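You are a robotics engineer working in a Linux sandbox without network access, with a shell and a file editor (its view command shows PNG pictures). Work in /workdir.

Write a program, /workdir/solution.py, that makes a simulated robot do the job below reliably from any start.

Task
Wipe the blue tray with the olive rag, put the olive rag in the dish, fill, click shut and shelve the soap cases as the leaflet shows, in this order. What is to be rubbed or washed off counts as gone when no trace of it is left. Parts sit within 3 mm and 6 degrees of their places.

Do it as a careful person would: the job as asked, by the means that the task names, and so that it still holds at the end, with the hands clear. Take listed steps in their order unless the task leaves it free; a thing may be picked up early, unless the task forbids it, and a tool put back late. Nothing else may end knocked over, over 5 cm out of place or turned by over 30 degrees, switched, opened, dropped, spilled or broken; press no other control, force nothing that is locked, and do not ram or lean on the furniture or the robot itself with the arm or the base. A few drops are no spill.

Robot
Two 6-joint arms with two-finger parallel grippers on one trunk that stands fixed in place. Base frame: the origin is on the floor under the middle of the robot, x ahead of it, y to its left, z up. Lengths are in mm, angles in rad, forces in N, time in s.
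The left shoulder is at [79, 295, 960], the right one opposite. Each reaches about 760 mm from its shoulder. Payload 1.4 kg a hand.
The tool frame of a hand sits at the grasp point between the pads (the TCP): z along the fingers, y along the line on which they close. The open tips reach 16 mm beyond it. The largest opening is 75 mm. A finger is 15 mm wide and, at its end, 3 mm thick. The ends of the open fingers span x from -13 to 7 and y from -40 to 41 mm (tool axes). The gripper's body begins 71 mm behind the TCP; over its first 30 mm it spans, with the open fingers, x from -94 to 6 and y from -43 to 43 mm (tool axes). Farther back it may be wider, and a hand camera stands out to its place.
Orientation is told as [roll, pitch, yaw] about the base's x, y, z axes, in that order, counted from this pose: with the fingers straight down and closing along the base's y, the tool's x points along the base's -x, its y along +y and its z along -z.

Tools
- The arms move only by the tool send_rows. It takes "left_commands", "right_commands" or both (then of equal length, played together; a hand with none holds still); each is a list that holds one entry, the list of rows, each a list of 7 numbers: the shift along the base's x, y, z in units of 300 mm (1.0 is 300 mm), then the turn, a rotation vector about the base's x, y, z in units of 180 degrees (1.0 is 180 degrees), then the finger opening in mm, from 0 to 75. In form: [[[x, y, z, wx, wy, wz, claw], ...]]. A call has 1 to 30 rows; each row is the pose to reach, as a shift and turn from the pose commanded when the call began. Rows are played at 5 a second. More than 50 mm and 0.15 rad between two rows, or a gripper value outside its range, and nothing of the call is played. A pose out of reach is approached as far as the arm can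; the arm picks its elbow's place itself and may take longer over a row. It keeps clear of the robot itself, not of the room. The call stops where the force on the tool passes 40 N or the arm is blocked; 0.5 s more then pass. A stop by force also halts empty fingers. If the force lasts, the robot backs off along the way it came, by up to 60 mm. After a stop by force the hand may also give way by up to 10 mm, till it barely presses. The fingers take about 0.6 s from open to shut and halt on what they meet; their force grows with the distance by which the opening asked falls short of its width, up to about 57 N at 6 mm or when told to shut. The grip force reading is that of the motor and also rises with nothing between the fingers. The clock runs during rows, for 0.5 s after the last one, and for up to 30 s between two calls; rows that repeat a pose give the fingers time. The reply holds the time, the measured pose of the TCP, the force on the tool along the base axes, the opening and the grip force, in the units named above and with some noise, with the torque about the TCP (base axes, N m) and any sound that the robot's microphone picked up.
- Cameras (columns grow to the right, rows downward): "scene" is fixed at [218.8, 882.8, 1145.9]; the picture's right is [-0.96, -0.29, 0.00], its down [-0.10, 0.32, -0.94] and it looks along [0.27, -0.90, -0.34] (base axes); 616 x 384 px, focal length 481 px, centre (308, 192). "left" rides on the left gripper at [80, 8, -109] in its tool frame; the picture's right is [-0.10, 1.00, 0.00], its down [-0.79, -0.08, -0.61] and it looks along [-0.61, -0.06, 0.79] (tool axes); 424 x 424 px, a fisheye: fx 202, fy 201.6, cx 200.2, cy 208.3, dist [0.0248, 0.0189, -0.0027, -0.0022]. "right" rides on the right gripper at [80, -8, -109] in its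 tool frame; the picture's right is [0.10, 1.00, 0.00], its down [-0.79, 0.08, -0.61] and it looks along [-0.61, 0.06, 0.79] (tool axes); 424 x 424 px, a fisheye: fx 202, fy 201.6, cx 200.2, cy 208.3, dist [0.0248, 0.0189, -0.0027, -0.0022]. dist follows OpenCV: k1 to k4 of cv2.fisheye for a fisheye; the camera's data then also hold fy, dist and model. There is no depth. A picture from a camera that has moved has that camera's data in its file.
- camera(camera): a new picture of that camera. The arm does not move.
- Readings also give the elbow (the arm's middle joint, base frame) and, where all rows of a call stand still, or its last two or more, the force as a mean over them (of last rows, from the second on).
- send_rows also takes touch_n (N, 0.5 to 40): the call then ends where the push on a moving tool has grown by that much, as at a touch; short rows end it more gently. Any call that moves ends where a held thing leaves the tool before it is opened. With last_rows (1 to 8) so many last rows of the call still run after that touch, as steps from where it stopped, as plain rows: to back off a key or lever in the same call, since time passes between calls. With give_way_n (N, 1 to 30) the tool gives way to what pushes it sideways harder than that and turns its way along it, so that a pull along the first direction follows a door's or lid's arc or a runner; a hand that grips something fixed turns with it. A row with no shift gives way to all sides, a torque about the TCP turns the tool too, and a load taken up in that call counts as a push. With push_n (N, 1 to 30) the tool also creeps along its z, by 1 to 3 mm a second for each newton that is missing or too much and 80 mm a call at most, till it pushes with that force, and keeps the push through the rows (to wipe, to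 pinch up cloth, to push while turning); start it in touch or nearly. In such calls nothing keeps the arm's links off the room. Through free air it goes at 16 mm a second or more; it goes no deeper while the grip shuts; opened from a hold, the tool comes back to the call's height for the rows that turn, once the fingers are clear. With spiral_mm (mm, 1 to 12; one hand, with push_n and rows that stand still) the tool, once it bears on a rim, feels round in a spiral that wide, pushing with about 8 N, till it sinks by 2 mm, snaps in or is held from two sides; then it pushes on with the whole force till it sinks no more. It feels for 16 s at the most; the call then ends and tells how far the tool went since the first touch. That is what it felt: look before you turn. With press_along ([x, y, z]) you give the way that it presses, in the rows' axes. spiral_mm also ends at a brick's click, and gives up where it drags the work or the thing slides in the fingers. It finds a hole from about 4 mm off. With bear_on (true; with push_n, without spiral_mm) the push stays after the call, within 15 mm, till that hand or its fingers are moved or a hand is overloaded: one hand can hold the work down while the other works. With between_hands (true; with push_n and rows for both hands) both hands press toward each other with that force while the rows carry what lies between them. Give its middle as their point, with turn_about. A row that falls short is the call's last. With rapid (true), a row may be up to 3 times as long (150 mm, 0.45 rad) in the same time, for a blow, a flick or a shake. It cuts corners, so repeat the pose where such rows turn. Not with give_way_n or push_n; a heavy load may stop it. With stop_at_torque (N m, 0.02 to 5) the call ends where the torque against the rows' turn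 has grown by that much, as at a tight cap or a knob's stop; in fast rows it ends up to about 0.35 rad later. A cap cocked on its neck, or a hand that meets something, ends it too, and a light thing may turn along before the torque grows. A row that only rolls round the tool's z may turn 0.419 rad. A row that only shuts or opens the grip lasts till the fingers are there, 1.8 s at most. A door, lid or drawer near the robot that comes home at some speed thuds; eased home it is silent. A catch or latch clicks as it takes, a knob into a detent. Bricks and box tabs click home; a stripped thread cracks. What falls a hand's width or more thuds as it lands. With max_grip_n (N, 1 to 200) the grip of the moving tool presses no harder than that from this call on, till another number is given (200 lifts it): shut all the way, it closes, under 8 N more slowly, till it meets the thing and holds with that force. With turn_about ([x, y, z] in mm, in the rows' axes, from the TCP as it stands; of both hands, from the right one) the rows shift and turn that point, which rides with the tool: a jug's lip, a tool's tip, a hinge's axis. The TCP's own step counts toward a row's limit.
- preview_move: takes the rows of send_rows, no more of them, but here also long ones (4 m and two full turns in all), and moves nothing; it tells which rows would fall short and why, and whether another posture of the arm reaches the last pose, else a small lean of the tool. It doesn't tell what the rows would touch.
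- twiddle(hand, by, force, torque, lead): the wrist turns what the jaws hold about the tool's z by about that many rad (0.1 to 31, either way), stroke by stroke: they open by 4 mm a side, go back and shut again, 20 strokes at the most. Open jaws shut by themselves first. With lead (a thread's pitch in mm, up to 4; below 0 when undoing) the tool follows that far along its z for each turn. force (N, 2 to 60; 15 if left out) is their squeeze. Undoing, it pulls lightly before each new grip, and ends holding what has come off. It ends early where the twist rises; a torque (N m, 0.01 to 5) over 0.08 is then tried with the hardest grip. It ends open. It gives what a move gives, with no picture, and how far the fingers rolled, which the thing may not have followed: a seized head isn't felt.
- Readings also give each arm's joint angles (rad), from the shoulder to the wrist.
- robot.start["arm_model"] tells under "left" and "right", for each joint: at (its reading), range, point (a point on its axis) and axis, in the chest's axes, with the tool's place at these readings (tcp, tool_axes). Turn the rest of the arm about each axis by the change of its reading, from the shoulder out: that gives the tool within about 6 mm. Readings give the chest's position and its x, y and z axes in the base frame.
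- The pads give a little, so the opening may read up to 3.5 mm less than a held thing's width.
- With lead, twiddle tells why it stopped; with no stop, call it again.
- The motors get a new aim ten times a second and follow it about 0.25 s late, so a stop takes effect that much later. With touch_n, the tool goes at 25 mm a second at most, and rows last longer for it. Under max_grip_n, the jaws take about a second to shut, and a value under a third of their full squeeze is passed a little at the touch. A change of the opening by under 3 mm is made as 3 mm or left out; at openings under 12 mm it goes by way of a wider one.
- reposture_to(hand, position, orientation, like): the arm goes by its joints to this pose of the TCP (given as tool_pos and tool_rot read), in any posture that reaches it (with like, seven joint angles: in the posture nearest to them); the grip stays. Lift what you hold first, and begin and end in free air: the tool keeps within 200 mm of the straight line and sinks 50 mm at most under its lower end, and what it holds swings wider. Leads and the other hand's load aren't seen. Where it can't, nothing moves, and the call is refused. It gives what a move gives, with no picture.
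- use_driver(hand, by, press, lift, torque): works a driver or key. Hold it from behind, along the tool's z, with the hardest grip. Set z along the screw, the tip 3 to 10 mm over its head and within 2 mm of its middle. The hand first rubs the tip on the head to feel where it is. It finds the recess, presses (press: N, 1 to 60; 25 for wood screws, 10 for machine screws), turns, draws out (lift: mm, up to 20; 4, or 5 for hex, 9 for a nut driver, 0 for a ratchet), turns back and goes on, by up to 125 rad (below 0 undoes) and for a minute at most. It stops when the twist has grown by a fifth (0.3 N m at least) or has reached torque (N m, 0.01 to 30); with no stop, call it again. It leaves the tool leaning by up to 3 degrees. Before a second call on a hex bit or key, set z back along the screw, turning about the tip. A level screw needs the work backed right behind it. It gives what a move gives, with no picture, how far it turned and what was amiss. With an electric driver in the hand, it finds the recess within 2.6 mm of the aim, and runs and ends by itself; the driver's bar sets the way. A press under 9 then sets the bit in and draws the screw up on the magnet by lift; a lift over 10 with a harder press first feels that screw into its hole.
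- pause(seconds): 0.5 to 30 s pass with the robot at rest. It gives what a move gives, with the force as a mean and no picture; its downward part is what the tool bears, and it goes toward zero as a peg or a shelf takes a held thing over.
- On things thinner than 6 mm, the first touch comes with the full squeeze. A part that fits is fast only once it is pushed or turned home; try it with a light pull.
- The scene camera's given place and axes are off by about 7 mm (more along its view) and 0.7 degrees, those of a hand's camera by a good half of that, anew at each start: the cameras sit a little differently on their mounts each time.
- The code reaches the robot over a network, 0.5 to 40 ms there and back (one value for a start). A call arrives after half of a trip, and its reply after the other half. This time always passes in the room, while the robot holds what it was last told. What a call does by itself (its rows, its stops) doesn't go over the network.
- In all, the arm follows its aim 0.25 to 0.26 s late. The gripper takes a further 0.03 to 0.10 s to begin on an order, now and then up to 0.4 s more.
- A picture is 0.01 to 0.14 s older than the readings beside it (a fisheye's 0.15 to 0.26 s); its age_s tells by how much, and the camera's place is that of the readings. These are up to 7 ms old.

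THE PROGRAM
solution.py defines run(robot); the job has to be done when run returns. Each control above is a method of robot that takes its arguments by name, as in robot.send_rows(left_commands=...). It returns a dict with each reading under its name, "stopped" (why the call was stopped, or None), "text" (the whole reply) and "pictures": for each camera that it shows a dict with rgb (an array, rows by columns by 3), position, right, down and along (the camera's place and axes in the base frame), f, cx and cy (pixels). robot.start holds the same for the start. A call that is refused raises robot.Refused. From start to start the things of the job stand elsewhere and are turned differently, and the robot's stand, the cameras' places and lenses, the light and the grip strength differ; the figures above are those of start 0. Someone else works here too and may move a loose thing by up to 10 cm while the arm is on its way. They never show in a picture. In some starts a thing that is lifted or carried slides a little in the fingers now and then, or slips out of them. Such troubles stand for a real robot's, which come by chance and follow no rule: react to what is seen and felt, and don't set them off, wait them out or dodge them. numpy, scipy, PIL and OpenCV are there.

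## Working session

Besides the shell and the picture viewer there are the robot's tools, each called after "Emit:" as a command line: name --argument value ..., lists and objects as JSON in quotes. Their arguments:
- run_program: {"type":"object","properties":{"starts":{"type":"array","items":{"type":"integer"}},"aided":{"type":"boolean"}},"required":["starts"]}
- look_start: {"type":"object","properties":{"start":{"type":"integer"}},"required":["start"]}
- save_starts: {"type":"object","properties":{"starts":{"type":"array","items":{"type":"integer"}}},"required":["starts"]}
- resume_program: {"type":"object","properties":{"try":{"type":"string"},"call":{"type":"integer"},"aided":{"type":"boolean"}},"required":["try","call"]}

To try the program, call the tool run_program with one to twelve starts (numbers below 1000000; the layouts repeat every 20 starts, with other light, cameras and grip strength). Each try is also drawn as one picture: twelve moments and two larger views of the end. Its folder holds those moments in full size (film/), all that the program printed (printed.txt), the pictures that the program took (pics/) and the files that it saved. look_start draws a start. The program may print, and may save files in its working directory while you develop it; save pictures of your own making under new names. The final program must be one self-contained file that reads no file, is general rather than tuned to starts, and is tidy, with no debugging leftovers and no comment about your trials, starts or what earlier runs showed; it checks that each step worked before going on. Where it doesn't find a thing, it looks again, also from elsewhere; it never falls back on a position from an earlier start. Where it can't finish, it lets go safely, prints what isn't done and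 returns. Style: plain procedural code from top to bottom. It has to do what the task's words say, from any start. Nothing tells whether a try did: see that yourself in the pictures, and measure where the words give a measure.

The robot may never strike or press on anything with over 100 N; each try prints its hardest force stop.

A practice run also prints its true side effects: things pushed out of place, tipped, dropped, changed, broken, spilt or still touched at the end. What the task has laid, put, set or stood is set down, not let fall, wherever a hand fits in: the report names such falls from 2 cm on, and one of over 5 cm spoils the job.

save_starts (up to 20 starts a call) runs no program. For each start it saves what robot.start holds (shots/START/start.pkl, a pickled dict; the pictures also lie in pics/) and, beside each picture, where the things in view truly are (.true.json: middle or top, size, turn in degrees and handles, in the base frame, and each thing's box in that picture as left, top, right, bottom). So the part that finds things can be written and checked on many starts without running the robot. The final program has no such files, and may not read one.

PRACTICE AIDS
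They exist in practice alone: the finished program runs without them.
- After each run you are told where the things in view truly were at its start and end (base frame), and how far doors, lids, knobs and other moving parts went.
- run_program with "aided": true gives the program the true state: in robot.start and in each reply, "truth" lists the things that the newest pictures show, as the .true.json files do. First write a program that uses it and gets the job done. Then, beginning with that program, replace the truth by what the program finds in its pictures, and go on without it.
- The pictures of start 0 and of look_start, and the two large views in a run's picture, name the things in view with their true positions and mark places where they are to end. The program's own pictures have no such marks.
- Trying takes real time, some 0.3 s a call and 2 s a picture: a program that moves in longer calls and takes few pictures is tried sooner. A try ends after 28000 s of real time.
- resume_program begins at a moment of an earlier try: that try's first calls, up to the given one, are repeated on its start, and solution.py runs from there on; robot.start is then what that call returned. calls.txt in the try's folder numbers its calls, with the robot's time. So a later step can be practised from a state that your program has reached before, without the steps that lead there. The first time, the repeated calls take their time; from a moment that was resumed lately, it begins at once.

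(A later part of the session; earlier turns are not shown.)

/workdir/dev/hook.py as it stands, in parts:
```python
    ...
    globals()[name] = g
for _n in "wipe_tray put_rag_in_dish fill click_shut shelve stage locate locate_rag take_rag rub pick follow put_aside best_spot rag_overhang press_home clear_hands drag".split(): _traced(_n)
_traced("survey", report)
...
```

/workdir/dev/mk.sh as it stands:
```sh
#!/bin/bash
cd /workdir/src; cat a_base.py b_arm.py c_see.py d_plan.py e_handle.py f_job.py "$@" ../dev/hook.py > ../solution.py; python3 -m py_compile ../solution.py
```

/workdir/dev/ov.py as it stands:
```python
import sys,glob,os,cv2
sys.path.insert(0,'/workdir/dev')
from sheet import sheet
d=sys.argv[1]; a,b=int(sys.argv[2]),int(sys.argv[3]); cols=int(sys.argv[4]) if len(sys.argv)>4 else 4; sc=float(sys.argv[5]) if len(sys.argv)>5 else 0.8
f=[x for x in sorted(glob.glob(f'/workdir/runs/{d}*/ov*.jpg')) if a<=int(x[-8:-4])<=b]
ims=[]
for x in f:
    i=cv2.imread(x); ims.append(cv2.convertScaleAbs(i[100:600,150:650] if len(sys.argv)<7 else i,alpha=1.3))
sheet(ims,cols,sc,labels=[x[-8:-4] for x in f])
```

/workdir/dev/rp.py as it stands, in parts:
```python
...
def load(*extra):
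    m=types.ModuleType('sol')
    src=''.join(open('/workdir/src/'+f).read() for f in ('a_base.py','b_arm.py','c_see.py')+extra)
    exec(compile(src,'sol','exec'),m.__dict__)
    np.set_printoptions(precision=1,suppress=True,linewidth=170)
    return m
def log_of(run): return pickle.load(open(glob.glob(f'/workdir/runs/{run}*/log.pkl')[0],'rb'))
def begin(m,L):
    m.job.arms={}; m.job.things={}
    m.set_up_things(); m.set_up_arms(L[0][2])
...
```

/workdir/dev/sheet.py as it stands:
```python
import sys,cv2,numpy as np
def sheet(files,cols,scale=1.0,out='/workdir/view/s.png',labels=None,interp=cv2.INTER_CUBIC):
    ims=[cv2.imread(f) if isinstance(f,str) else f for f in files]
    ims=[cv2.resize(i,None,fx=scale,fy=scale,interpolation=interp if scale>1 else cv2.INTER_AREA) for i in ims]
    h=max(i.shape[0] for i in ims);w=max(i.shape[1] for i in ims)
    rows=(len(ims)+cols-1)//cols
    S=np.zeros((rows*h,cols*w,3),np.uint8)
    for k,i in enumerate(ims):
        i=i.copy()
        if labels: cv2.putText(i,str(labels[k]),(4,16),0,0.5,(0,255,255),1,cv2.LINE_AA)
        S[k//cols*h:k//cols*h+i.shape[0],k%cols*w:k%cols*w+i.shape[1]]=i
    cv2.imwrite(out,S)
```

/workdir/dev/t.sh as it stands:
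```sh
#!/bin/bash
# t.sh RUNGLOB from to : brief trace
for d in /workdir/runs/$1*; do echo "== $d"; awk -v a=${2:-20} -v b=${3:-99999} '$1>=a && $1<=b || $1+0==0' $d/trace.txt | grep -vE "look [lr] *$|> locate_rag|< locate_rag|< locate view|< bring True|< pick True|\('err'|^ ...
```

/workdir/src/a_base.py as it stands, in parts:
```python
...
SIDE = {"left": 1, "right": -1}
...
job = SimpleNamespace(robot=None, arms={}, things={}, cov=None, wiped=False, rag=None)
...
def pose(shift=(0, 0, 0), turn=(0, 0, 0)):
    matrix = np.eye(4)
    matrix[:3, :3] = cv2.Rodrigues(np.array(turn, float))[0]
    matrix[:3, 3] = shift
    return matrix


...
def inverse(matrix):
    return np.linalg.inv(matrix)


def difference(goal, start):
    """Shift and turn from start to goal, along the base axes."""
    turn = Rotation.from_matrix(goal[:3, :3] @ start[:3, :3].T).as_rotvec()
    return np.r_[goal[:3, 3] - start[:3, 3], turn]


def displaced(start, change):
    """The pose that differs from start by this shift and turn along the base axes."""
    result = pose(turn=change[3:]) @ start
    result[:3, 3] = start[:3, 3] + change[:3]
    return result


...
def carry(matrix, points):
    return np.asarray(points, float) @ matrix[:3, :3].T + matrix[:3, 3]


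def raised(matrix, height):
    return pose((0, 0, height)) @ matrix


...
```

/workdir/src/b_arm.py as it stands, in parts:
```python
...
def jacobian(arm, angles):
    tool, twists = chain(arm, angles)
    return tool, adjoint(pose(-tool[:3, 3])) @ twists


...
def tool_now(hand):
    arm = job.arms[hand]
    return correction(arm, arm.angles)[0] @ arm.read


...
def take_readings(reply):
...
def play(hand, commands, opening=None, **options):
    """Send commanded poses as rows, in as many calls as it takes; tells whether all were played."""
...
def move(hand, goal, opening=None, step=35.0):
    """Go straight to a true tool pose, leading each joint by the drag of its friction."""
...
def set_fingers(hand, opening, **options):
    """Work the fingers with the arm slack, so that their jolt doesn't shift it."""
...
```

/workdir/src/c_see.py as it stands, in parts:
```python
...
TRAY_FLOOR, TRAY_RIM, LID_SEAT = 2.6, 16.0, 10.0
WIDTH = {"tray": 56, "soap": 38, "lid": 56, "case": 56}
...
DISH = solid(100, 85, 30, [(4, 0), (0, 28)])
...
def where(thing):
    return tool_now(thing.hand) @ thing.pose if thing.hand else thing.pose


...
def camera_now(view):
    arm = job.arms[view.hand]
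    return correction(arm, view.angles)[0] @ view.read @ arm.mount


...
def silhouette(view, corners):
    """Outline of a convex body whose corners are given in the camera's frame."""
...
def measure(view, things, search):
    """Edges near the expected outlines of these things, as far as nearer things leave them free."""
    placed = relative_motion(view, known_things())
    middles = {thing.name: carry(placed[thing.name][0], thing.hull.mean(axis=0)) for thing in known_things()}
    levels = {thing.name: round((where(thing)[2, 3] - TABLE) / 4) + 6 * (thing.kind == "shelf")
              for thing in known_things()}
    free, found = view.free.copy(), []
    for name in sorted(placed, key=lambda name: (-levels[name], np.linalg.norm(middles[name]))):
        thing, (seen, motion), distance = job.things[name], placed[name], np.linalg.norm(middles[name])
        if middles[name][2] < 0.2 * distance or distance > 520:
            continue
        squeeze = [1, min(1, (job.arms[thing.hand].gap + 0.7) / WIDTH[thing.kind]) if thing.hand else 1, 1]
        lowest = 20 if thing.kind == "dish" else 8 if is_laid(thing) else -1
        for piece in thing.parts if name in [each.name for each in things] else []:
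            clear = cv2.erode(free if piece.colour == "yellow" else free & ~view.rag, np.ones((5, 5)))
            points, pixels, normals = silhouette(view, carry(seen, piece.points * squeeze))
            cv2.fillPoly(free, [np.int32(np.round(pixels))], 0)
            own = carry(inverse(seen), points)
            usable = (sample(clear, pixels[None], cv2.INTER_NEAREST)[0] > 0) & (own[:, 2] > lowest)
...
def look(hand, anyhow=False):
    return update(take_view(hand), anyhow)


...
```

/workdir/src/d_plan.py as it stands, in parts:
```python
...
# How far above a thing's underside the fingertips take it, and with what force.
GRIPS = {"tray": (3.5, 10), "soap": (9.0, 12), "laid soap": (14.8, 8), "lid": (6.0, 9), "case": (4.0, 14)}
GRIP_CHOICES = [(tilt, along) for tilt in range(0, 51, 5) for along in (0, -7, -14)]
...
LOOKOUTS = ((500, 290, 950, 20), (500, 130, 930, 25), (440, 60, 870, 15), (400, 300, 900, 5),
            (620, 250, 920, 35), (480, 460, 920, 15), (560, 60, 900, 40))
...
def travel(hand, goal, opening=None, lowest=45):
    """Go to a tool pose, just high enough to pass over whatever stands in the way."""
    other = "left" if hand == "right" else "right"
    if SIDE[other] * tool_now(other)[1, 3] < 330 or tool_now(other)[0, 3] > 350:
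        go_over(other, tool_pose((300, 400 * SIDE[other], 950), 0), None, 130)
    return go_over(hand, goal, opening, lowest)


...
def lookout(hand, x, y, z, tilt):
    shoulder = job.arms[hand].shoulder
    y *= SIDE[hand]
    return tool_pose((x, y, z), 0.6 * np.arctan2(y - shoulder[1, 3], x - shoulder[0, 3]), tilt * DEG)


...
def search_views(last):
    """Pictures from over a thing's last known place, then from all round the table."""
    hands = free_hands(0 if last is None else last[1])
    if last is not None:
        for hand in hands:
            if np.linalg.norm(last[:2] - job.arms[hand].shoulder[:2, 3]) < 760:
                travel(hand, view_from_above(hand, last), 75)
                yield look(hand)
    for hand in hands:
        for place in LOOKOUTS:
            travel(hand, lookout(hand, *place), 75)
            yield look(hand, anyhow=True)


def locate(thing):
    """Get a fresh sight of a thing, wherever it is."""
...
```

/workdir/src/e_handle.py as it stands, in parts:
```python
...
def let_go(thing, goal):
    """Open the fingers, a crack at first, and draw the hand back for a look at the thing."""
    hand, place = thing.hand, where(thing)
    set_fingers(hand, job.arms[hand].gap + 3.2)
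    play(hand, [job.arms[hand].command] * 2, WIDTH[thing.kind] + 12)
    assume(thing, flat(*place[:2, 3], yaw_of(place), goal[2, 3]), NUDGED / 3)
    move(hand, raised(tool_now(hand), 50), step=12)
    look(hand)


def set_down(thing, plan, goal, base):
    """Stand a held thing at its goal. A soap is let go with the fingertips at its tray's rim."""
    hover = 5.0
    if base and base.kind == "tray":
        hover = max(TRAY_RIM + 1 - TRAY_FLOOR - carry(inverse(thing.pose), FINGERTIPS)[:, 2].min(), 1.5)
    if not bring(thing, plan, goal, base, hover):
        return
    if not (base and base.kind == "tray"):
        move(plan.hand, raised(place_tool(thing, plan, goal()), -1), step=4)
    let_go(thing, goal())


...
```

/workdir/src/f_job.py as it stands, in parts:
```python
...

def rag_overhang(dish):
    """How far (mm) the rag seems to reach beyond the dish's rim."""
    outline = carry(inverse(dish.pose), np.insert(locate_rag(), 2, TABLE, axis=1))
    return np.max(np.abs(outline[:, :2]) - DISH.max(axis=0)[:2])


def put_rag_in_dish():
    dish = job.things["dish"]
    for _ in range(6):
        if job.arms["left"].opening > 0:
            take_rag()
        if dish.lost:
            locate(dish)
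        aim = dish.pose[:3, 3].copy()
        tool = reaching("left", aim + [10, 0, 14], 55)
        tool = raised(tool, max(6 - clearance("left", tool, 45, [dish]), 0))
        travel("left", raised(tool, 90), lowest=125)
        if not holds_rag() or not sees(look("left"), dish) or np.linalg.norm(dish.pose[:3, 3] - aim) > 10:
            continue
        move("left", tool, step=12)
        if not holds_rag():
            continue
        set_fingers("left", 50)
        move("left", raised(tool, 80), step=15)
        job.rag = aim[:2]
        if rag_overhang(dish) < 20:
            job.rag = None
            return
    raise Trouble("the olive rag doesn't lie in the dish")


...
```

View /workdir/view/s.png

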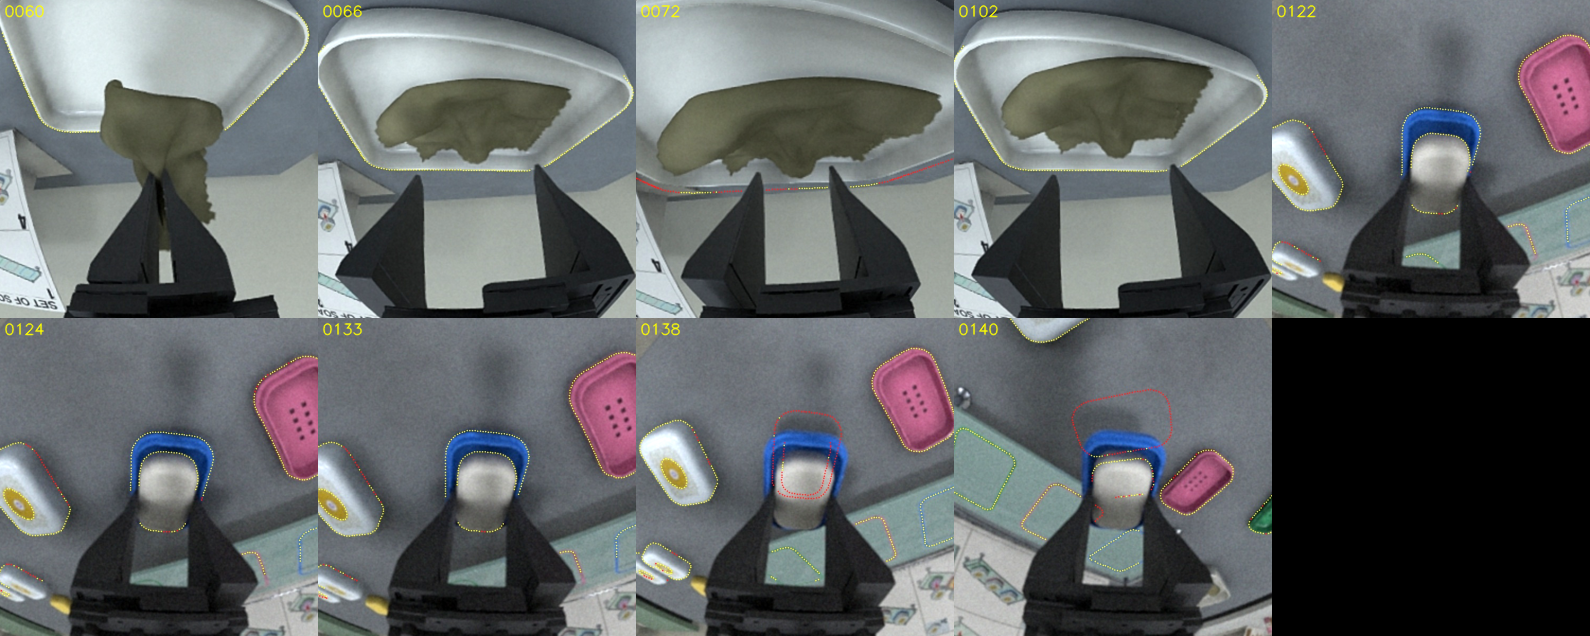

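```bash
cd /workdir && python3 - <<'E'
import re
def sub(f,a,b):
    s=open('src/'+f).read(); assert a in s,(f,a); open('src/'+f,'w').write(s.replace(a,b))
sub('d_plan.py','"soap": (9.0, 12)','"soap": (10.0, 12)')
sub('e_handle.py','TRAY_RIM + 1 - TRAY_FLOOR','TRAY_RIM + 3.5 - TRAY_FLOOR')
sub('e_handle.py','''    hand, place = thing.hand, where(thing)
    set_fingers(hand, job.arms[hand].gap + 3.2)
    play(hand, [job.arms[hand].command] * 2, WIDTH[thing.kind] + 12)
''','''    hand, arm, place = thing.hand, job.arms[thing.hand], where(thing)
    for _ in range(3):
        set_fingers(hand, arm.gap + 3.2)
        play(hand, [arm.command] * 2, WIDTH[thing.kind] + 12)
        if arm.gap > arm.opening - 5:
            break
        set_fingers(hand, 0)
        move(hand, raised(tool_now(hand), 4))
''')
sub('c_see.py','''        if middles[name][2] < 0.2 * distance or distance > 520:
''','''        if middles[name][2] < 0.2 * distance or not 175 * (thing.kind == "dish") < distance < 520:
''')
s=open('src/f_job.py').read()
a=s.index('def rag_overhang'); b=s.index('def put_rag_in_dish')
s=s[:a]+'''def rag_lies_in(dish):
    """Whether the rag is seen within the dish's rim."""
    view = locate(dish)
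    rim = silhouette(view, carry(inverse(camera_now(view)) @ dish.pose, DISH[DISH[:, 2] > 0]))[1]
    inside = cv2.fillPoly(np.zeros_like(view.free), [np.int32(np.round(rim))], 1)
    near = cv2.dilate(inside, np.ones((61, 61))) & view.free
    return np.sum(view.rag & inside) > max(0.93 * np.sum(view.rag & near), 0.15 * inside.sum())


'''+s[b:]
s=s.replace('if rag_overhang(dish) < 20:','if rag_lies_in(dish):')
open('src/f_job.py','w').write(s)
sub('d_plan.py','''    for hand in hands:
        for place in LOOKOUTS:
            travel(hand, lookout(hand, *place), 75)
            yield look(hand, anyhow=True)
''','''    for hand in hands:
        for place in LOOKOUTS:
            travel(hand, lookout(hand, *place), 75)
            yield look(hand, anyhow=True)
    for hand in SIDE.keys() - hands:
        for place in LOOKOUTS[:2]:
            travel(hand, lookout(hand, *place), lowest=125)
            yield look(hand)
''')
sub('../dev/hook.py','rag_overhang','rag_lies_in')
E
dev/mk.sh
```

```text
(no output)
```

Emit:
run_program --starts '[5]' --aided true

```text
start 5: the program ran to its end; ended at 741 s after 630 calls; force stops 0; side effects: none; picture: runs/013_start5/film.png
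truly, at the start (base frame, mm): olive rag middle [471.0, 307.0, 745.0], its own corners [[546.0, 374.0, 742.0], [521.0, 228.0, 745.0], [487.0, 227.0, 741.0], [531.0, 365.0, 756.0]], 54% lying open; blue tray middle [468.0, -78.0, 748.0], turned -127.0 degrees; dish top [689.0, 274.0, 744.0], turned -109.0 degrees; white guest soap middle [509.0, -308.0, 750.0], turned -93.0 degrees; pink tray middle [474.0, 30.0, 748.0], turned -87.0 degrees; yellow guest soap middle [582.0, -417.0, 750.0], turned -119.0 degrees; green tray middle [429.0, 175.0, 748.0], turned -69.0 degrees; purple guest soap middle [677.0, -375.0, 750.0], turned -67.0 degrees; patterned lid middle [394.0, -182.0, 752.0], turned -116.0 degrees; patterned lid middle [483.0, -399.0, 752.0], turned -91.0 degrees; patterned lid middle [474.0, -480.0, 752.0], turned -98.0 degrees
truly, at the end (base frame, mm): olive rag middle [705.0, 269.0, 751.0], its own corners [[790.0, 319.0, 752.0], [748.0, 196.0, 756.0], [722.0, 194.0, 745.0], [753.0, 317.0, 775.0]], 52% lying open; blue tray middle [602.0, 23.0, 784.0], turned -97.0 degrees; dish top [689.0, 274.0, 744.0], turned -109.0 degrees; pink tray middle [588.0, -82.0, 784.0], turned -95.0 degrees; green tray middle [577.0, -187.0, 784.0], turned -96.0 degrees; patterned lid middle [602.0, 23.0, 798.0], turned -97.0 degrees; patterned lid middle [588.0, -82.0, 798.0], turned -96.0 degrees; patterned lid middle [577.0, -187.0, 798.0], turned -96.0 degrees
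The job is done.
```

```bash
cd /workdir && dev/t.sh 013 50 | head -150
```

```text
== /workdir/runs/013_start5
 52 > residue blue tray
 56 look r green:0.79 JUMP blue tray:[-1.4 -2.1 0. 0. 0. -8.6]
 58 < residue 0
 58 > put_rag_in_dish
 67 > rag_lies_in dish
 67 > locate dish
 69 < rag_lies_in True
 69 > fill blue
 69 > stage blue tray
 69 > pick white soap [right tilt 10 x -2 cost 0 head -2>-45]
 81 > bring white soap [right tilt 10 x -2 cost 0 head -2>-45] blue tray 5.18
 87 look r white:0.97 LOST lid 2 
 89 look r white:1.00 LOST lid 2 
 92 look r white:0.95 LOST lid 2 
 92 vs goal [-0.7 0. 4.5 0.1 0.1 0.1] hover 5.2 gap 37.4
 92 > let_go white soap [462. -78.6 742.6 -0. 0. -45.3]
 97 look r LOST lid 2 
 97 lies at [461. -78.4 742.6 -0. 0. -43.3] vs goal [-0.9 -0.7 2. ]
 97 > soap_offset blue tray
 97 > locate blue tray
 99 look r LOST lid 2 
 99 < soap_offset 1.52
 99 TRUE soap in tray [-0.7 -0.7] 753.0 2.0 seen [-0.6 -1.4]
 99 > pick white soap [right tilt 10 x -2 cost 0 head -43>-45]
 101 look r LOST lid 2 
 103 look r lid3:0.75 LOST lid 2 
 105 look r LOST lid 2 
 109 look r white:0.97 LOST lid 2 
 109 > bring white soap [right tilt 10 x -2 cost 0 head -43>-45] blue tray 1.77
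 112 look r white:0.98 LOST lid 2 
 114 look r white:0.98 LOST lid 2 
 116 look r white:1.00 LOST lid 2 
 117 look r white:1.00 LOST lid 2 
 117 vs goal [-0.7 -0.4 1.5 -0.1 0.3 0.2] hover 1.8 gap 37.8
 117 > let_go white soap [462.4 -78.3 742.7 -0. 0. -45.4]
 122 look r LOST lid 2 
 122 lies at [462.1 -78.2 742.7 -0. -0. -45.4] vs goal [-0.3 -0.2 0. ]
 122 > soap_offset blue tray
 122 > locate blue tray
 124 look r LOST lid 2 
 124 < soap_offset 0.83
 124 TRUE soap in tray [0. 0.] 753.0 0.0 seen [ 0.4 -0.7]
 124 > fill pink
 124 > stage pink tray
 124 > locate lid 2
 126 > pick yellow soap [right tilt 15 x -3 cost 7 head -29>3]
 136 > bring yellow soap [right tilt 15 x -3 cost 7 head -29>3] pink tray 9.63
 148 vs goal [-0.2 0.5 8.9 -0.2 0. 0.1] hover 9.6 gap 37.4
 148 > let_go yellow soap [469.8 30.8 742.6 -0. 0.1 2.9]
 153 lies at [467.1 32.4 742.6 0. 0. 4.7] vs goal [-2.6 1.7 1.8]
 153 > soap_offset pink tray
 153 > locate pink tray
 157 < soap_offset 3.61
 157 TRUE soap in tray [-2.9 1.2] 753.0 2.0 seen [-3. 2.]
 157 > pick yellow soap [left tilt 10 x -2 cost 0 head 5>3]
 169 > bring yellow soap [left tilt 10 x -2 cost 0 head 5>3] pink tray 1.50
 180 vs goal [ 0.5 0.4 2.9 0.3 -0.1 -0.3] hover 1.5 gap 37.4
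 180 > let_go yellow soap [470.4 32.1 742.7 -0. 0.2 3.5]
 185 lies at [470.5 32.2 742.7 0. 0. 3.5] vs goal [0.1 0.1 0. ]
 185 > soap_offset pink tray
 185 > locate pink tray
 187 < soap_offset 0.81
 187 TRUE soap in tray [ 1. -0.1] 753.0 0.0 seen [0.6 0.5]
 187 > fill green
 187 > stage green tray
 187 > best_spot green tray 
 187 < best_spot [385. 84. 740. 0. 0. 45.] 41.60
 187 > pick green tray [left tilt 10 x -2 cost 0 head 21>45]
 197 > bring green tray [left tilt 10 x -2 cost 0 head 21>45] 5.00
 204 vs goal [ 1.2 -0.4 4.9 0.2 -0. 0.2] hover 5.0 gap 55.7
 205 > let_go green tray [385. 84. 740. 0. 0. 45.]
 210 lies at [385.3 85.4 740. -0. 0. 45. ] vs goal [1.2 0.7 0. ]
 210 > pick purple soap [right tilt 40 x -6 cost 30 head 23>45]
 214 look r JUMP purple soap:[-5.6 62.6 0. -0. 0. -1. ]
 215 < pick False
 215 > soap_offset green tray
 215 < soap_offset inf
 215 TRUE soap in tray [-103.5 -465.2] 750.0 -24.0 seen [-103.5 -469. ]
 215 > stage green tray
 215 > pick purple soap [right tilt 30 x -5 cost 20 head 22>45]
 217 look r JUMP shelf:[-0.5 6.6 0. -0. -0. -0.2]
 232 > bring purple soap [right tilt 30 x -5 cost 20 head 22>45] green tray 8.16
 243 vs goal [-0. -0.2 9.7 -0.2 0.2 0. ] hover 8.2 gap 37.4
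 243 > let_go purple soap [385.6 85.1 742.6 0. -0. 44.9]
 248 lies at [385. 83.9 742.6 0. 0. 43.6] vs goal [-1.3 -0.5 -1.3]
 248 > soap_offset green tray
 248 > locate green tray
 252 < soap_offset 1.34
 252 TRUE soap in tray [-1.4 -0. ] 753.0 0.0 seen [-1.3 -0.1]
 252 > click_shut blue
 252 > pick lid 1 [right tilt 10 x -2 cost 0 head -26>-45]
 256 look r LOST lid 2 
 258 look r LOST lid 2 
 260 look r pinkt:0.77 LOST lid 2 
 264 > press_home lid 1 [right tilt 10 x -2 cost 0 head -26>-45] blue tray
 264 > bring lid 1 [right tilt 10 x -2 cost 0 head -26>-45] blue tray 9.50
 278 look r lid1:1.00 LOST lid 2 
 278 vs goal [-0.9 -0.1 8.8 0.1 -0. 0.1] hover 9.5 gap 55.4
 283 REPLY send_rows None ['heard: snap']
 284 > let_go blue tray [ 0. 0. 740. 0. 0. 0.]
 289 look r LOST lid 2 
 289 lies at [464.5 -75. 740. -0. -0. -44.4] vs goal [464.5 -75. -44.4]
 289 > click_shut pink
 289 > locate lid 2
 291 > pick lid 2 [right tilt 15 x -3 cost 7 head -2>4]
 293 look r LOST shelf 
 295 look r LOST shelf 
 297 look r LOST shelf 
 301 look r lid2:0.90 LOST shelf 
 301 > press_home lid 2 [right tilt 15 x -3 cost 7 head -2>4] pink tray
 301 > bring lid 2 [right tilt 15 x -3 cost 7 head -2>4] pink tray 9.50
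 327 vs goal [ 0.6 0.2 9.1 -0.4 0.1 0.2] hover 9.5 gap 55.7
 343 look r lid2:0.96 LOST pink tray,yellow soap JUMP lid 2:[-3.5 -0.1 2.2 -1. 13.7 1.2]
 343 > put_aside lid 2
 347 look r lid2:0.94 LOST pink tray JUMP yellow soap:[21.5 12.6 0. 0. -0. 3. ]
 348 > let_go lid 2 [ 385. -135. 740. 0. 0. 6.7]
 353 look r JUMP pink tray:[27.7 18. -0.1 0. -0.1 3.6]
 353 lies at [ 383. -134.4 740. -0. 0. 5.8] vs goal [-2. 0.8 -0.9]
 353 > pick lid 2 [right tilt 25 x -4 cost 15 head 6>8]
 363 > press_home lid 2 [right tilt 25 x -4 cost 15 head 6>8] pink tray
 363 > bring lid 2 [right tilt 25 x -4 cost 15 head 6>8] pink tray 9.50
 380 vs goal [ 0.4 -0.7 8.3 -0.5 0. 0. ] hover 9.5 gap 55.7
 396 look r lid2:0.97 yello:0.00 JUMP pink tray:[ 4.9 11.7 0. 0. -0. 0.3] lid 2:[-5.8 0.2 8.7 -0. 9. -0. ]
 396 > put_aside lid 2
 400 look r lid2:1.00 purpl:0.79 pinkt:0.61 LOST yellow soap 
 401 > let_go lid 2 [385. 195. 740. 0. 0. 8.6]
 406 look r pinkt:0.72 LOST yellow soap 
 406 lies at [385.8 196.8 740. 0. 0. 7.4] vs goal [ 1.1 1.6 -1.1]
 406 > pick lid 2 [left tilt 10 x -2 cost 0 head 7>8]
 407 REPLY send_rows None ["right hand out of reach, approached as far as the arm can: row 2 (row 2: the arm can't take that pose from this posture; short by 36.0 mm and 0.017 rad)"]
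 412 look l LOST pink tray JUMP yellow soap:[ 6.5 14. -0.1 0. -0. 1.9]
 414 look l LOST pink tray 
 416 look l LOST pink tray 
 420 look l lid2:1.00 LOST pink tray 
 420 > press_home lid 2 [left tilt 10 x -2 cost 0 head 7>8] pink tray
 420 > bring lid 2 [left tilt 10 x -2 cost 0 head 7>8] pink tray 9.50
 424 look l lid2:0.98 LOST pink tray 
 424 > follow lid 2 [left tilt 10 x -2 cost 0 head 7>8] pink tray 9.50
 426 look l lid2:0.99 LOST pink tray 
 427 look l lid2:0.99 LOST pink tray 
 427 > put_aside lid 2
 431 > let_go lid 2 [497. 150. 740. 0. 0. 7.7]
 436 lies at [497.7 149.5 740. -0. -0. 7.5] vs goal [ 0.6 -0.6 -0.2]
 436 < follow False
 436 < bring False
 436 > pick lid 2 [left tilt 10 x -2 cost 0 head 7>9]
 446 > press_home lid 2 [left tilt 10 x -2 cost 0 head 7>9] pink tray
 446 > bring lid 2 [left tilt 10 x -2 cost 0 head 7>9] pink tray 9.50
 455 vs goal [ 0.1 0. 10.1 0. -0.7 -0. ] hover 9.5 gap 55.4
```

```bash
cd /workdir && dev/t.sh 013 455 | grep -v "look . [a-z0-9:. ]*LOST" | head -60; cat > dev/rows.py <<'E'
import sys; sys.path.insert(0,'/workdir/dev')
import rp, numpy as np
np.set_printoptions(precision=1,suppress=True,linewidth=170)
L=rp.log_of(sys.argv[1]); h=sys.argv[2]; names=tuple(sys.argv[5].split(',')) if len(sys.argv)>5 else ()
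for i in range(int(sys.argv[3]),int(sys.argv[4])+1):
    n,k,r=L[i]
    if n!='camera':
        c=k.get(h+'_commands'); 
        print(i,np.array(r[h+'_tool_pos']),np.degrees(r[h+'_tool_rot']),'F',np.array(r[h+'_contact_force']),'gap',r[h+'_finger_gap'],r[h+'_finger_force'],'cmd',np.array(c[0][-1][:3])*300 if c else n,r['text'].partition('heard:')[2][:12].strip())
    elif r.get('truth'): print(i,[(t['name'][:5],t['centre'],t['yaw']) for t in r['truth'] if t['name'].startswith(names) and 'centre' in t])
E
python3 dev/rows.py 013 right 278 284 blue; python3 dev/rows.py 013 right 327 343 pink,yell; python3 dev/ov.py 013 326 344 4 0.8; cp view/s.png view/a.png;  python3 dev/ov.py 013 379 416 4 0.8
```

```text
== /workdir/runs/013_start5
 455 vs goal [ 0.1 0. 10.1 0. -0.7 -0. ] hover 9.5 gap 55.4
 462 REPLY send_rows None ['heard: snap']
 463 > let_go pink tray [ 0. 0. 740. 0. 0. 0.]
 468 lies at [497.4 54.5 740. -0. -0. 7.5] vs goal [497.4 54.5 7.5]
 468 > click_shut green
 468 > pick lid 3 [right tilt 10 x -2 cost 0 head -8>45]
 480 > press_home lid 3 [right tilt 10 x -2 cost 0 head -8>45] green tray
 480 > bring lid 3 [right tilt 10 x -2 cost 0 head -8>45] green tray 9.50
 500 vs goal [-0.3 -0.2 9.1 -0.1 0.3 0.1] hover 9.5 gap 55.4
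 507 REPLY send_rows None ['heard: snap']
 508 > let_go green tray [ 0. 0. 740. 0. 0. 0.]
 513 lies at [390.8 90.3 740. -0. -0. 44.9] vs goal [390.8 90.3 44.9]
 513 > shelve blue
 513 > pick blue tray [left tilt 35 x -6 cost 41 head -44>-7]
 525 > bring blue tray [left tilt 35 x -6 cost 41 head -44>-7] shelf 5.00
 559 vs goal [-1.3 1.2 3.2 0. 0.3 -0. ] hover 5.0 gap 55.7
 560 > let_go blue tray [597.5 23.3 775.3 0. -0. -6.6]
 565 lies at [598.6 23.9 775.3 -0. 0. -7.3] vs goal [ 1. 0.7 -0.7]
 565 > shelf_offset blue tray
 565 > locate blue tray
 567 < shelf_offset 1.28
 567 SHELF seen [ 1.2 0.5 -0.6] true ([602.0, 23.0, 784.0], -97.0)
 567 > shelve pink
 567 > pick pink tray [right tilt 30 x -5 cost 36 head 7>-7]
 580 > bring pink tray [right tilt 30 x -5 cost 36 head 7>-7] shelf 5.00
 591 vs goal [-0.3 -0.2 4.2 -0.4 -0.1 -0.1] hover 5.0 gap 55.7
 592 > let_go pink tray [585.4 -81.2 775.3 -0. -0. -6.5]
 597 lies at [584.7 -80.6 775.3 0. 0. -6.2] vs goal [-0.8 0.6 0.4]
 597 > shelf_offset pink tray
 597 > locate pink tray
 599 < shelf_offset 0.94
 599 SHELF seen [-0.8 0.6 0.5] true ([588.0, -82.0, 784.0], -95.0)
 599 > shelve green
 599 > pick green tray [right tilt 15 x -3 cost 23 head 45>-7]
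 609 > bring green tray [right tilt 15 x -3 cost 23 head 45>-7] shelf 5.00
 619 vs goal [-0.3 -0.3 3.7 -0.5 0.3 -0.2] hover 5.0 gap 55.7
 620 > let_go green tray [ 573.3 -185.9 775.3 -0. -0. -6.5]
 625 lies at [ 573.2 -185.5 775.3 -0. -0. -6.2] vs goal [-0.2 0.4 0.3]
 625 > shelf_offset green tray
 625 > locate green tray
 627 < shelf_offset 0.64
 627 SHELF seen [-0.2 0.6 0.3] true ([577.0, -187.0, 784.0], -96.0)
 627 > clear_hands
 630 cpu 51.35468389
 630 shelf [585.2 -81.5 740. -0. -0. -6.5] 
 630 dish [683.4 274. 739.8 0.1 0.1 70.7] 
278 [('blue ', [467.0, -79.0, 748.0], -135.0)]
279 [464.6 -69.1 776.8] [  3.9  -9.2 -45.3] F [-1.3 -1.2  0.8] gap 55.4 12.6 cmd [  0.2   0.4 -12.9] 
280 [465.3 -68.7 776. ] [  3.9  -9.2 -45.3] F [-2.  -1.1  3.5] gap 55.4 21.2 cmd [ 0.  0. -8.] 
281 [465.5 -68.4 775.2] [  4.   -9.2 -45.2] F [-3.9 -1.6  6.6] gap 55.4 20.4 cmd [ 0.  0. -8.] 
282 [465.8 -67.8 774.5] [  4.1  -9.2 -45.1] F [-2.3 -1.3  8.8] gap 55.4 20.9 cmd [ 0.  0. -8.] 
283 [466.1 -67.4 772.7] [  4.2  -9.2 -45. ] F [-4.3 -1.8 12.6] gap 55.4 20.7 cmd [ 0.  0. -8.] snap
284 [466.1 -66.7 775.9] [  4.3  -9.3 -44.8] F [1.5 0.5 3. ] gap 55.4 21.3 cmd [ 1.7  2.3 33.3] 
327 [('pink ', [472.0, 30.0, 748.0], -86.0), ('yello', [474.0, 30.0, 753.0], -86.0)]
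328 [471.8  43.5 783.9] [  3.8 -17.    4.1] F [2.6 2.6 4.1] gap 55.7 11.8 cmd [ -2.7  -1.9 -14.2] 
329 [471.9  43.8 783.4] [  3.8 -17.    4.1] F [-0.9  0.4  3.4] gap 55.4 20.8 cmd [ 0.  0. -8.] 
330 [471.8  44.  782.7] [  3.8 -17.1   4.1] F [0.6 1.4 5.9] gap 55.4 21.0 cmd [ 0.  0. -8.] 
331 [472.9  44.1 780.4] [  3.8 -17.4   4. ] F [1.3 1.9 6.3] gap 55.4 21.7 cmd [ 0.  0. -8.] 
332 [473.9  44.4 779.4] [  3.9 -17.6   4.1] F [ 1.7  1.3 10.3] gap 55.4 20.9 cmd [ 0.  0. -8.] 
333 [474.5  44.6 778.5] [  4.  -17.7   4.1] F [-2.  -1.8  9.7] gap 55.4 21.1 cmd [ 0.  0. -8.] 
334 [476.3  45.9 777.5] [  4.2 -18.2   4.2] F [-3.4 -1.7 12.6] gap 55.4 21.7 cmd [ 0.  0. -8.] 
335 [477.4  47.  777.1] [  4.3 -18.5   4.2] F [-3.  -2.2 16.8] gap 55.4 21.2 cmd [ 0.  0. -8.] 
336 [478.8  48.  776.3] [  4.5 -18.8   4.1] F [-5.4 -4.2 17.6] gap 55.4 21.8 cmd [ 0.  0. -8.] 
337 [482.1  50.5 775.8] [  4.8 -19.5   4. ] F [-5.4 -3.7 20.8] gap 55.4 21.6 cmd [ 0.  0. -8.] 
338 [490.   55.6 775.4] [  5.8 -21.2   3.6] F [-3.4 -2.5 20.7] gap 55.7 22.3 cmd [ 0.  0. -8.] 
339 [493.2  57.8 774.8] [  6.2 -22.    3.4] F [-4.9 -3.2 21.8] gap 55.7 22.5 cmd [ 0.  0. -8.] 
340 [497.5  60.2 774.3] [  6.6 -22.8   3.2] F [-5.5 -2.3 24.6] gap 55.7 23.5 cmd [ 0.  0. -8.] 
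341 [497.3  60.1 781.5] [  6.7 -23.5   3.3] F [-2.9 -2.4  1.3] gap 55.7 22.8 cmd [27.5 17.9 93. ] 
342 [497.4  58.6 807.5] [  6.4 -23.2   3.5] F [-0.4 -0.2 -0.8] gap 55.7 23.4 cmd [ 1.8  0.8 44.8] 
343 [('pink ', [495.0, 47.0, 748.0], -84.0), ('yello', [497.0, 47.0, 753.0], -85.0)]
```

View /workdir/view/a.png

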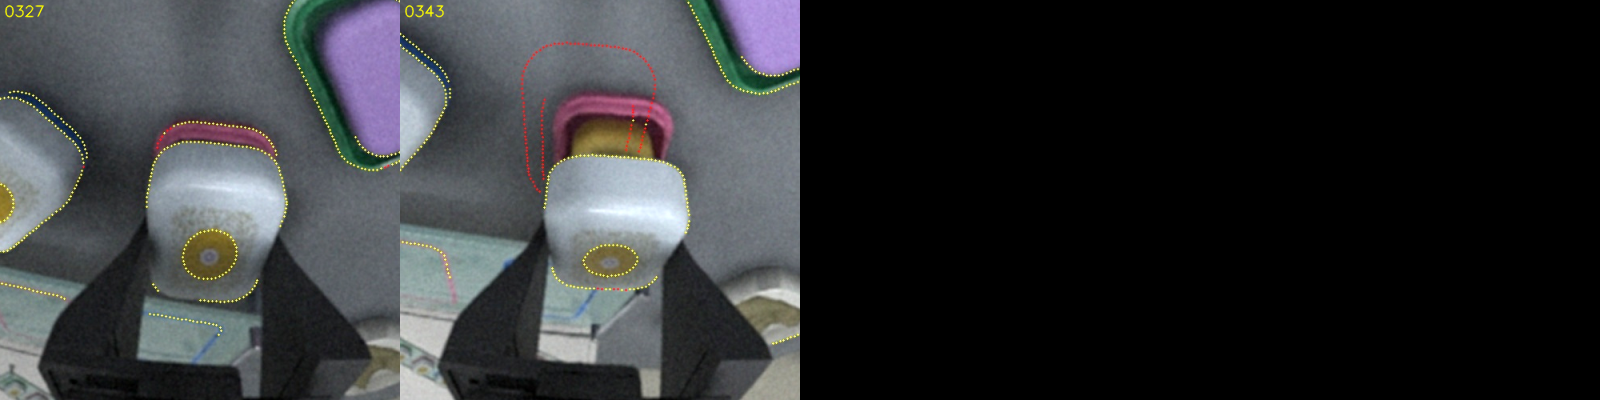

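View /workdir/view/s.png

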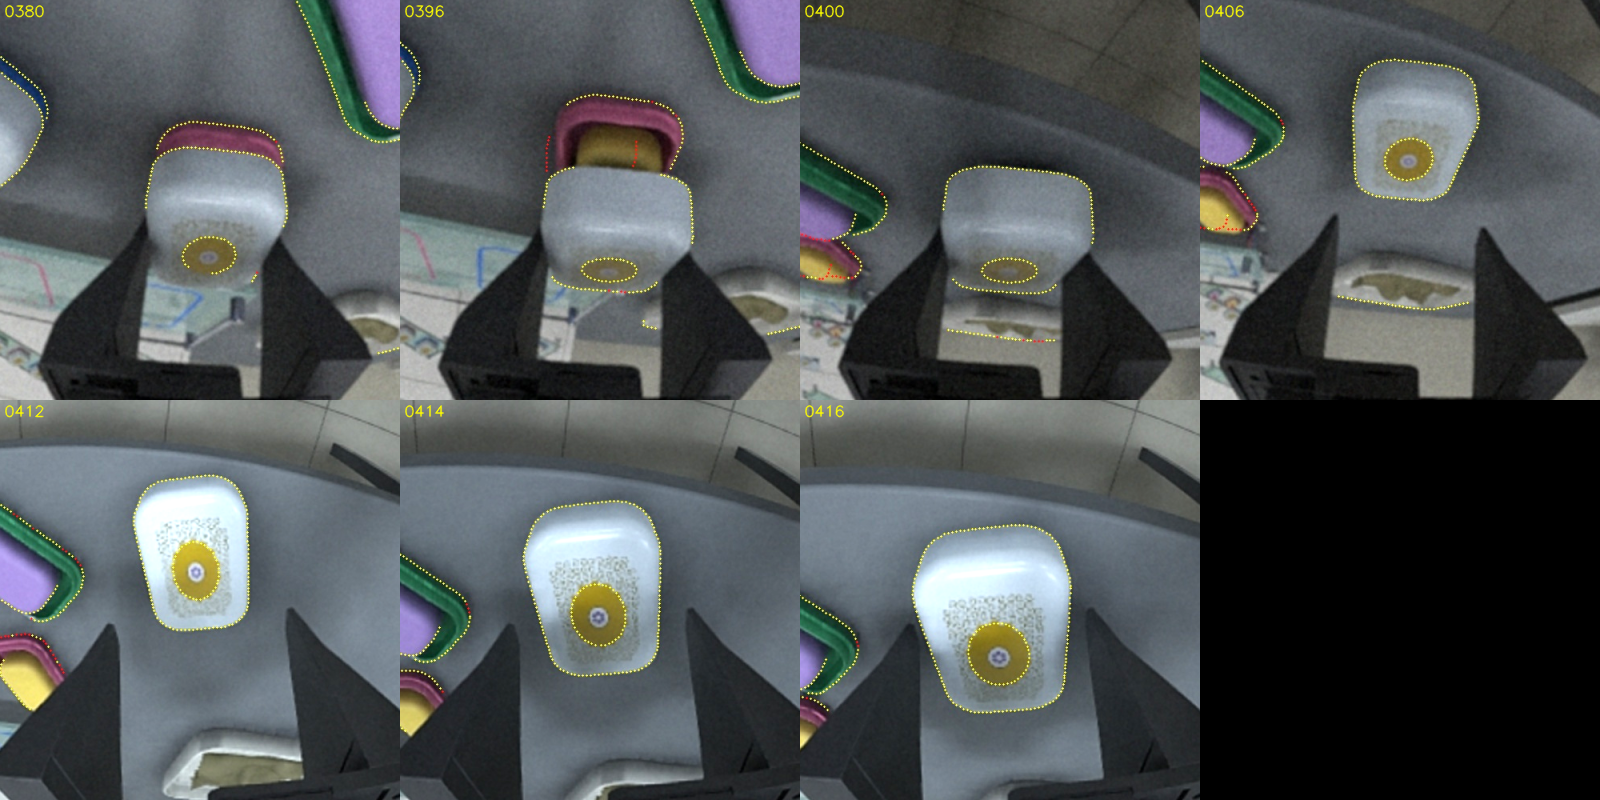

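```bash
cd /workdir && python3 dev/rows.py 013 right 305 327 pink; python3 dev/rows.py 013 right 372 386 pink; python3 dev/rows.py 013 left 453 463 pink; python3 dev/rows.py 013 right 498 508 green
```

```text
305 [470.8  42.3 823.1] [  3.4 -16.7   4.5] F [ 0.6 -1.1  0.8] gap 53.8 10.2 cmd [ -1.1  -0.  -21.8] 
306 [('pink ', [474.0, 31.0, 748.0], -86.0)]
307 [469.8  41.2 796.6] [  3.1 -16.4   4.2] F [-3.  -3.4 -1.3] gap 55.7 12.5 cmd [ -0.1  -0.8 -23.9] 
308 [('pink ', [474.0, 31.0, 748.0], -86.0)]
309 [472.1  43.4 791.1] [  3.3 -16.8   4.1] F [-0.6 -0.1  0. ] gap 55.7 12.6 cmd [ 1.   0.6 -9. ] 
310 [('pink ', [474.0, 31.0, 748.0], -86.0)]
311 [472.3  43.2 790.8] [  3.4 -16.8   3.8] F [ 0.5  0.8 -0.3] gap 55.7 12.5 cmd [ 0.5 -0.4  0.6] 
312 [470.8  42.3 787.2] [  3.1 -16.3   4.2] F [-1.2 -1.8  0.3] gap 55.7 12.5 cmd [-1.2  0.1 -1.5] 
313 [471.4  42.3 787.7] [  3.3 -16.3   4. ] F [-0.7 -1.6 -0.8] gap 55.7 12.3 cmd [4.3 2.4 8.4] 
314 [471.5  43.4 788.4] [  3.8 -16.3   4.1] F [-1.3 -1.2 -0.7] gap 55.7 12.6 cmd [-1.4  0.1 -2.3] 
315 [('pink ', [474.0, 31.0, 748.0], -86.0)]
316 [469.9  40.  783.9] [  3.  -15.9   4.1] F [ 2.2  2.3 -0.3] gap 55.7 12.6 cmd [-0.3 -4.3  0.1] 
317 [471.5  42.8 787. ] [  3.9 -16.2   4. ] F [-1.7 -0.4 -1.1] gap 55.7 11.9 cmd [2.2 4.6 6. ] 
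318 [471.2  41.3 786.6] [  3.4 -16.1   4. ] F [ 1.3  2.4 -1.3] gap 55.7 11.9 cmd [-0.9 -3.6 -0.4] 
319 [470.4  42.1 787.2] [  3.4 -16.1   3.8] F [ 0.4  0.3 -0.2] gap 55.7 12.2 cmd [0.7 2.1 2.2] 
320 [471.7  41.3 787.7] [  3.2 -16.4   4.3] F [-2.2 -1.8 -0.3] gap 55.7 12.0 cmd [ 0.8 -0.9 -5.2] 
321 [472.6  44.2 789.1] [  3.7 -16.7   4. ] F [3.2 2.7 0.4] gap 55.7 11.9 cmd [-2.1  1.5 -2.7] 
322 [470.1  40.7 787.7] [  2.6 -16.3   4.2] F [ 1.9  1.  -1.6] gap 55.7 12.5 cmd [-0.9 -3.9  0.6] 
323 [472.2  42.2 786.4] [  3.  -16.8   4.1] F [0.3 0.8 0.2] gap 55.7 12.1 cmd [ 1.6  3.1 -0.5] 
324 [('pink ', [472.0, 30.0, 748.0], -86.0)]
325 [469.5  42.  787.6] [  3.1 -16.2   4.2] F [ 1.1  0.2 -1.3] gap 55.7 12.4 cmd [-2.6  0.6  6. ] 
326 [471.5  43.1 788.6] [  3.2 -16.6   4.3] F [-0.8 -0.4  0.4] gap 55.7 11.7 cmd [ 2.2  0.3 -2.7] 
327 [('pink ', [472.0, 30.0, 748.0], -86.0)]
372 [489.2  56.4 790.2] [  2.3 -26.3   6.7] F [-1.3 -1.5 -1.4] gap 55.7 12.2 cmd [-0.2 -0.7  3.8] 
373 [492.   59.  791.1] [  2.8 -27.    6.7] F [ 1.7  0.7 -0.5] gap 55.7 12.5 cmd [1.4 2.8 1.1] 
374 [490.8  57.  791.3] [  2.2 -26.6   6.6] F [-1.  -1.4  1. ] gap 55.7 10.9 cmd [-1.5 -2.3 -0.8] 
375 [491.2  58.6 791.3] [  2.6 -26.8   6.6] F [-2.1 -2.1  0.3] gap 55.7 11.6 cmd [0.8 3.3 1.3] 
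376 [490.5  56.8 792.8] [  2.2 -26.5   6.7] F [-0.6 -0.6  0. ] gap 55.7 12.1 cmd [-0.8 -3.5 -0.9] 
377 [491.5  57.4 789.8] [  2.7 -26.7   6.6] F [4.  2.4 0.3] gap 55.7 11.8 cmd [-1.   2.  -2.4] 
378 [489.7  57.7 788.3] [  2.6 -26.5   6.7] F [-0.3 -1.1  0.2] gap 55.7 11.1 cmd [0.8 0.6 1.2] 
379 [491.1  57.6 790.3] [  2.6 -26.7   6.4] F [-1.   0.7 -0.2] gap 55.7 11.9 cmd [ 2.4 -0.4  7. ] 
380 [('pink ', [495.0, 47.0, 748.0], -84.0)]
381 [491.9  59.4 785.7] [  3.3 -27.1   6.2] F [-0.7 -1.1  2.3] gap 55.7 12.0 cmd [ -3.8  -0.9 -19. ] 
382 [492.   59.9 785. ] [  3.4 -27.3   6.2] F [-0.1 -0.2  2.9] gap 55.4 20.3 cmd [ 0.  0. -8.] 
383 [492.7  59.8 783.9] [  3.5 -27.5   6.1] F [-2.3 -1.9  6. ] gap 55.4 21.2 cmd [ 0.  0. -8.] 
384 [493.7  60.4 782.3] [  3.6 -27.7   6.1] F [-4.1 -2.5  6.5] gap 55.4 20.9 cmd [ 0.  0. -8.] 
385 [495.5  62.3 782. ] [  3.9 -28.2   6. ] F [-2.3 -1.   7.3] gap 55.4 21.9 cmd [ 0.  0. -8.] 
386 [495.7  62.4 781. ] [  4.  -28.2   6.1] F [-3.6 -1.9 10.6] gap 55.4 21.7 cmd [ 0.  0. -8.] 
453 [498.9  51.8 786.4] [  1.3 -13.    4.5] F [0.2 1.  0.7] gap 55.4 13.4 cmd [ 0.6  1.4 -8.6] 
454 [('pink ', [498.0, 60.0, 748.0], -82.0)]
455 [('pink ', [498.0, 60.0, 748.0], -82.0)]
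456 [499.1  51.6 777.9] [  1.3 -12.4   4.6] F [-2.3  1.5  1.4] gap 55.7 10.3 cmd [ 2.6 -0.5 -7.6] 
457 [500.3  50.8 776.9] [  1.  -12.6   4.6] F [-2.1  1.9  2.1] gap 55.4 20.2 cmd [ 0.  0. -8.] 
458 [500.8  49.2 776.3] [  0.6 -12.7   4.6] F [-0.1 -0.4  5. ] gap 55.4 20.7 cmd [ 0.  0. -8.] 
459 [500.8  47.7 775.9] [  0.1 -12.6   4.5] F [-1.6  0.1  6.8] gap 55.4 20.2 cmd [ 0.  0. -8.] 
460 [501.   47.2 775.1] [ -0.1 -12.5   4.3] F [-0.3  0.8 10.1] gap 55.4 20.4 cmd [ 0.  0. -8.] 
461 [500.7  46.7 774.3] [ -0.2 -12.5   4.3] F [-3.7  1.5 12.2] gap 55.4 20.4 cmd [ 0.  0. -8.] 
462 [501.1  46.9 773.3] [ -0.2 -12.5   4.3] F [-3.7  1.1 14.4] gap 55.4 20.7 cmd [ 0.  0. -8.] snap
463 [501.   46.4 776.6] [ -0.4 -12.6   4.2] F [ 3.4 -2.1  3.5] gap 55.4 20.5 cmd [ 1.7 -4.5 48.3] 
498 [384.6  97.5 788.6] [  2.6 -12.8  45.3] F [-0.3 -1.6 -1.7] gap 55.4 12.8 cmd [-1.2  1.6  1.7] 
499 [385.3  97.8 789.2] [  1.8 -13.   45.5] F [-0.9 -2.2  0.1] gap 55.4 13.1 cmd [ 0.4 -0.  -4.9] 
500 [('green', [389.0, 83.0, 748.0], -45.0)]
501 [385.9  98.  781.1] [  2.  -13.3  45.4] F [0.7 0.2 1.2] gap 55.4 13.5 cmd [ -2.5  -3.4 -15.3] 
502 [387.5  98.2 780.6] [  2.  -13.5  45.3] F [2.3 3.3 4. ] gap 55.4 20.4 cmd [ 0.  0. -8.] 
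503 [386.6  98.9 779.8] [  2.  -13.6  45.4] F [0.6 0.7 6.2] gap 55.4 21.2 cmd [ 0.  0. -8.] 
504 [386.6  99.3 779.3] [  2.  -13.7  45.4] F [ 0.3 -0.6  9.6] gap 55.4 20.6 cmd [ 0.  0. -8.] 
505 [387.1  99.7 778.5] [  2.  -13.8  45.4] F [-0.9 -1.5 12. ] gap 55.4 21.0 cmd [ 0.  0. -8.] 
506 [387.6 100.2 778. ] [  2.  -13.9  45.3] F [ 0.  -1.3 11.7] gap 55.4 20.7 cmd [ 0.  0. -8.] 
507 [387.8 100.3 776.6] [  2.  -14.   45.3] F [-1.2 -1.6 15.1] gap 55.4 20.9 cmd [ 0.  0. -8.] snap
508 [389.5 103.3 785.1] [  2.  -14.8  45.4] F [ 1.3  2.4 -0.4] gap 55.4 21.1 cmd [ 3.6  3.1 48.2] 
```

```bash
cd /workdir && cat > dev/stiff.py <<'E'
import sys; sys.path.insert(0,'/workdir/dev')
import rp, numpy as np
m=rp.load()
np.set_printoptions(precision=3,suppress=True,linewidth=170)
for run in sys.argv[1:]:
    L=rp.log_of(run); rp.begin(m,L); X={'left':[],'right':[]}
    for i,(n,k,r) in enumerate(L[1:],1):
        if n=='camera': continue
        m.take_readings(r)
        for h,arm in m.job.arms.items():
            if n=='reposture_to' and k['hand']==h:
                from scipy.spatial.transform import Rotation
                T=m.pose(k['position'])@m.pose(turn=(0,np.pi,0)); T[:3,:3]=Rotation.from_euler('xyz',k['orientation']).as_matrix()@T[:3,:3]; arm.command=T
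            c=k.get(h+'_commands')
            if c:
                row=np.array(c[0][-1][:6])*([300]*3+[np.pi]*3); arm.command=m.displaced(arm.command,row)
                J=m.jacobian(arm,arm.angles)[1]
                dq=np.linalg.solve(J,m.difference(arm.command,arm.read))
                w=np.r_[r[h+'_contact_force'],1000*np.array(r[h+'_torque'])]
                if np.linalg.norm(w[:3])<14 and 'out of reach' not in r['text']: X[h].append(np.r_[dq,J.T@w/1000])
    for h in X:
        A=np.array(X[h]); K=[-(A[:,j]@A[:,6+j])/(A[:,j]@A[:,j]) for j in range(6)]
        print(run,h,len(A),'K',np.array(K),'res',np.array([np.std(A[:,6+j]+K[j]*A[:,j]) for j in range(6)]),'sd',A[:,6:].std(0))
E
python3 dev/stiff.py 013 009
```

```text
013 left 168 K [27.074 46.15  40.819 10.707  3.836  6.058] res [0.283 0.846 0.591 0.444 0.095 0.049] sd [0.292 1.11  0.834 0.503 0.097 0.055]
013 right 274 K [20.515 50.343 38.492  2.479  0.329  6.372] res [0.274 0.833 0.549 0.465 0.095 0.059] sd [0.279 1.137 0.774 0.464 0.095 0.064]
009 left 137 K [38.361 56.104 37.403 13.182  6.73   5.536] res [0.315 1.372 1.036 0.591 0.113 0.035] sd [0.352 1.475 1.327 0.813 0.117 0.045]
009 right 25 K [ 24.324   1.301  31.617 -21.591  -1.499   3.341] res [0.234 0.338 0.58  0.487 0.107 0.028] sd [0.248 0.337 0.573 0.474 0.107 0.032]
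```

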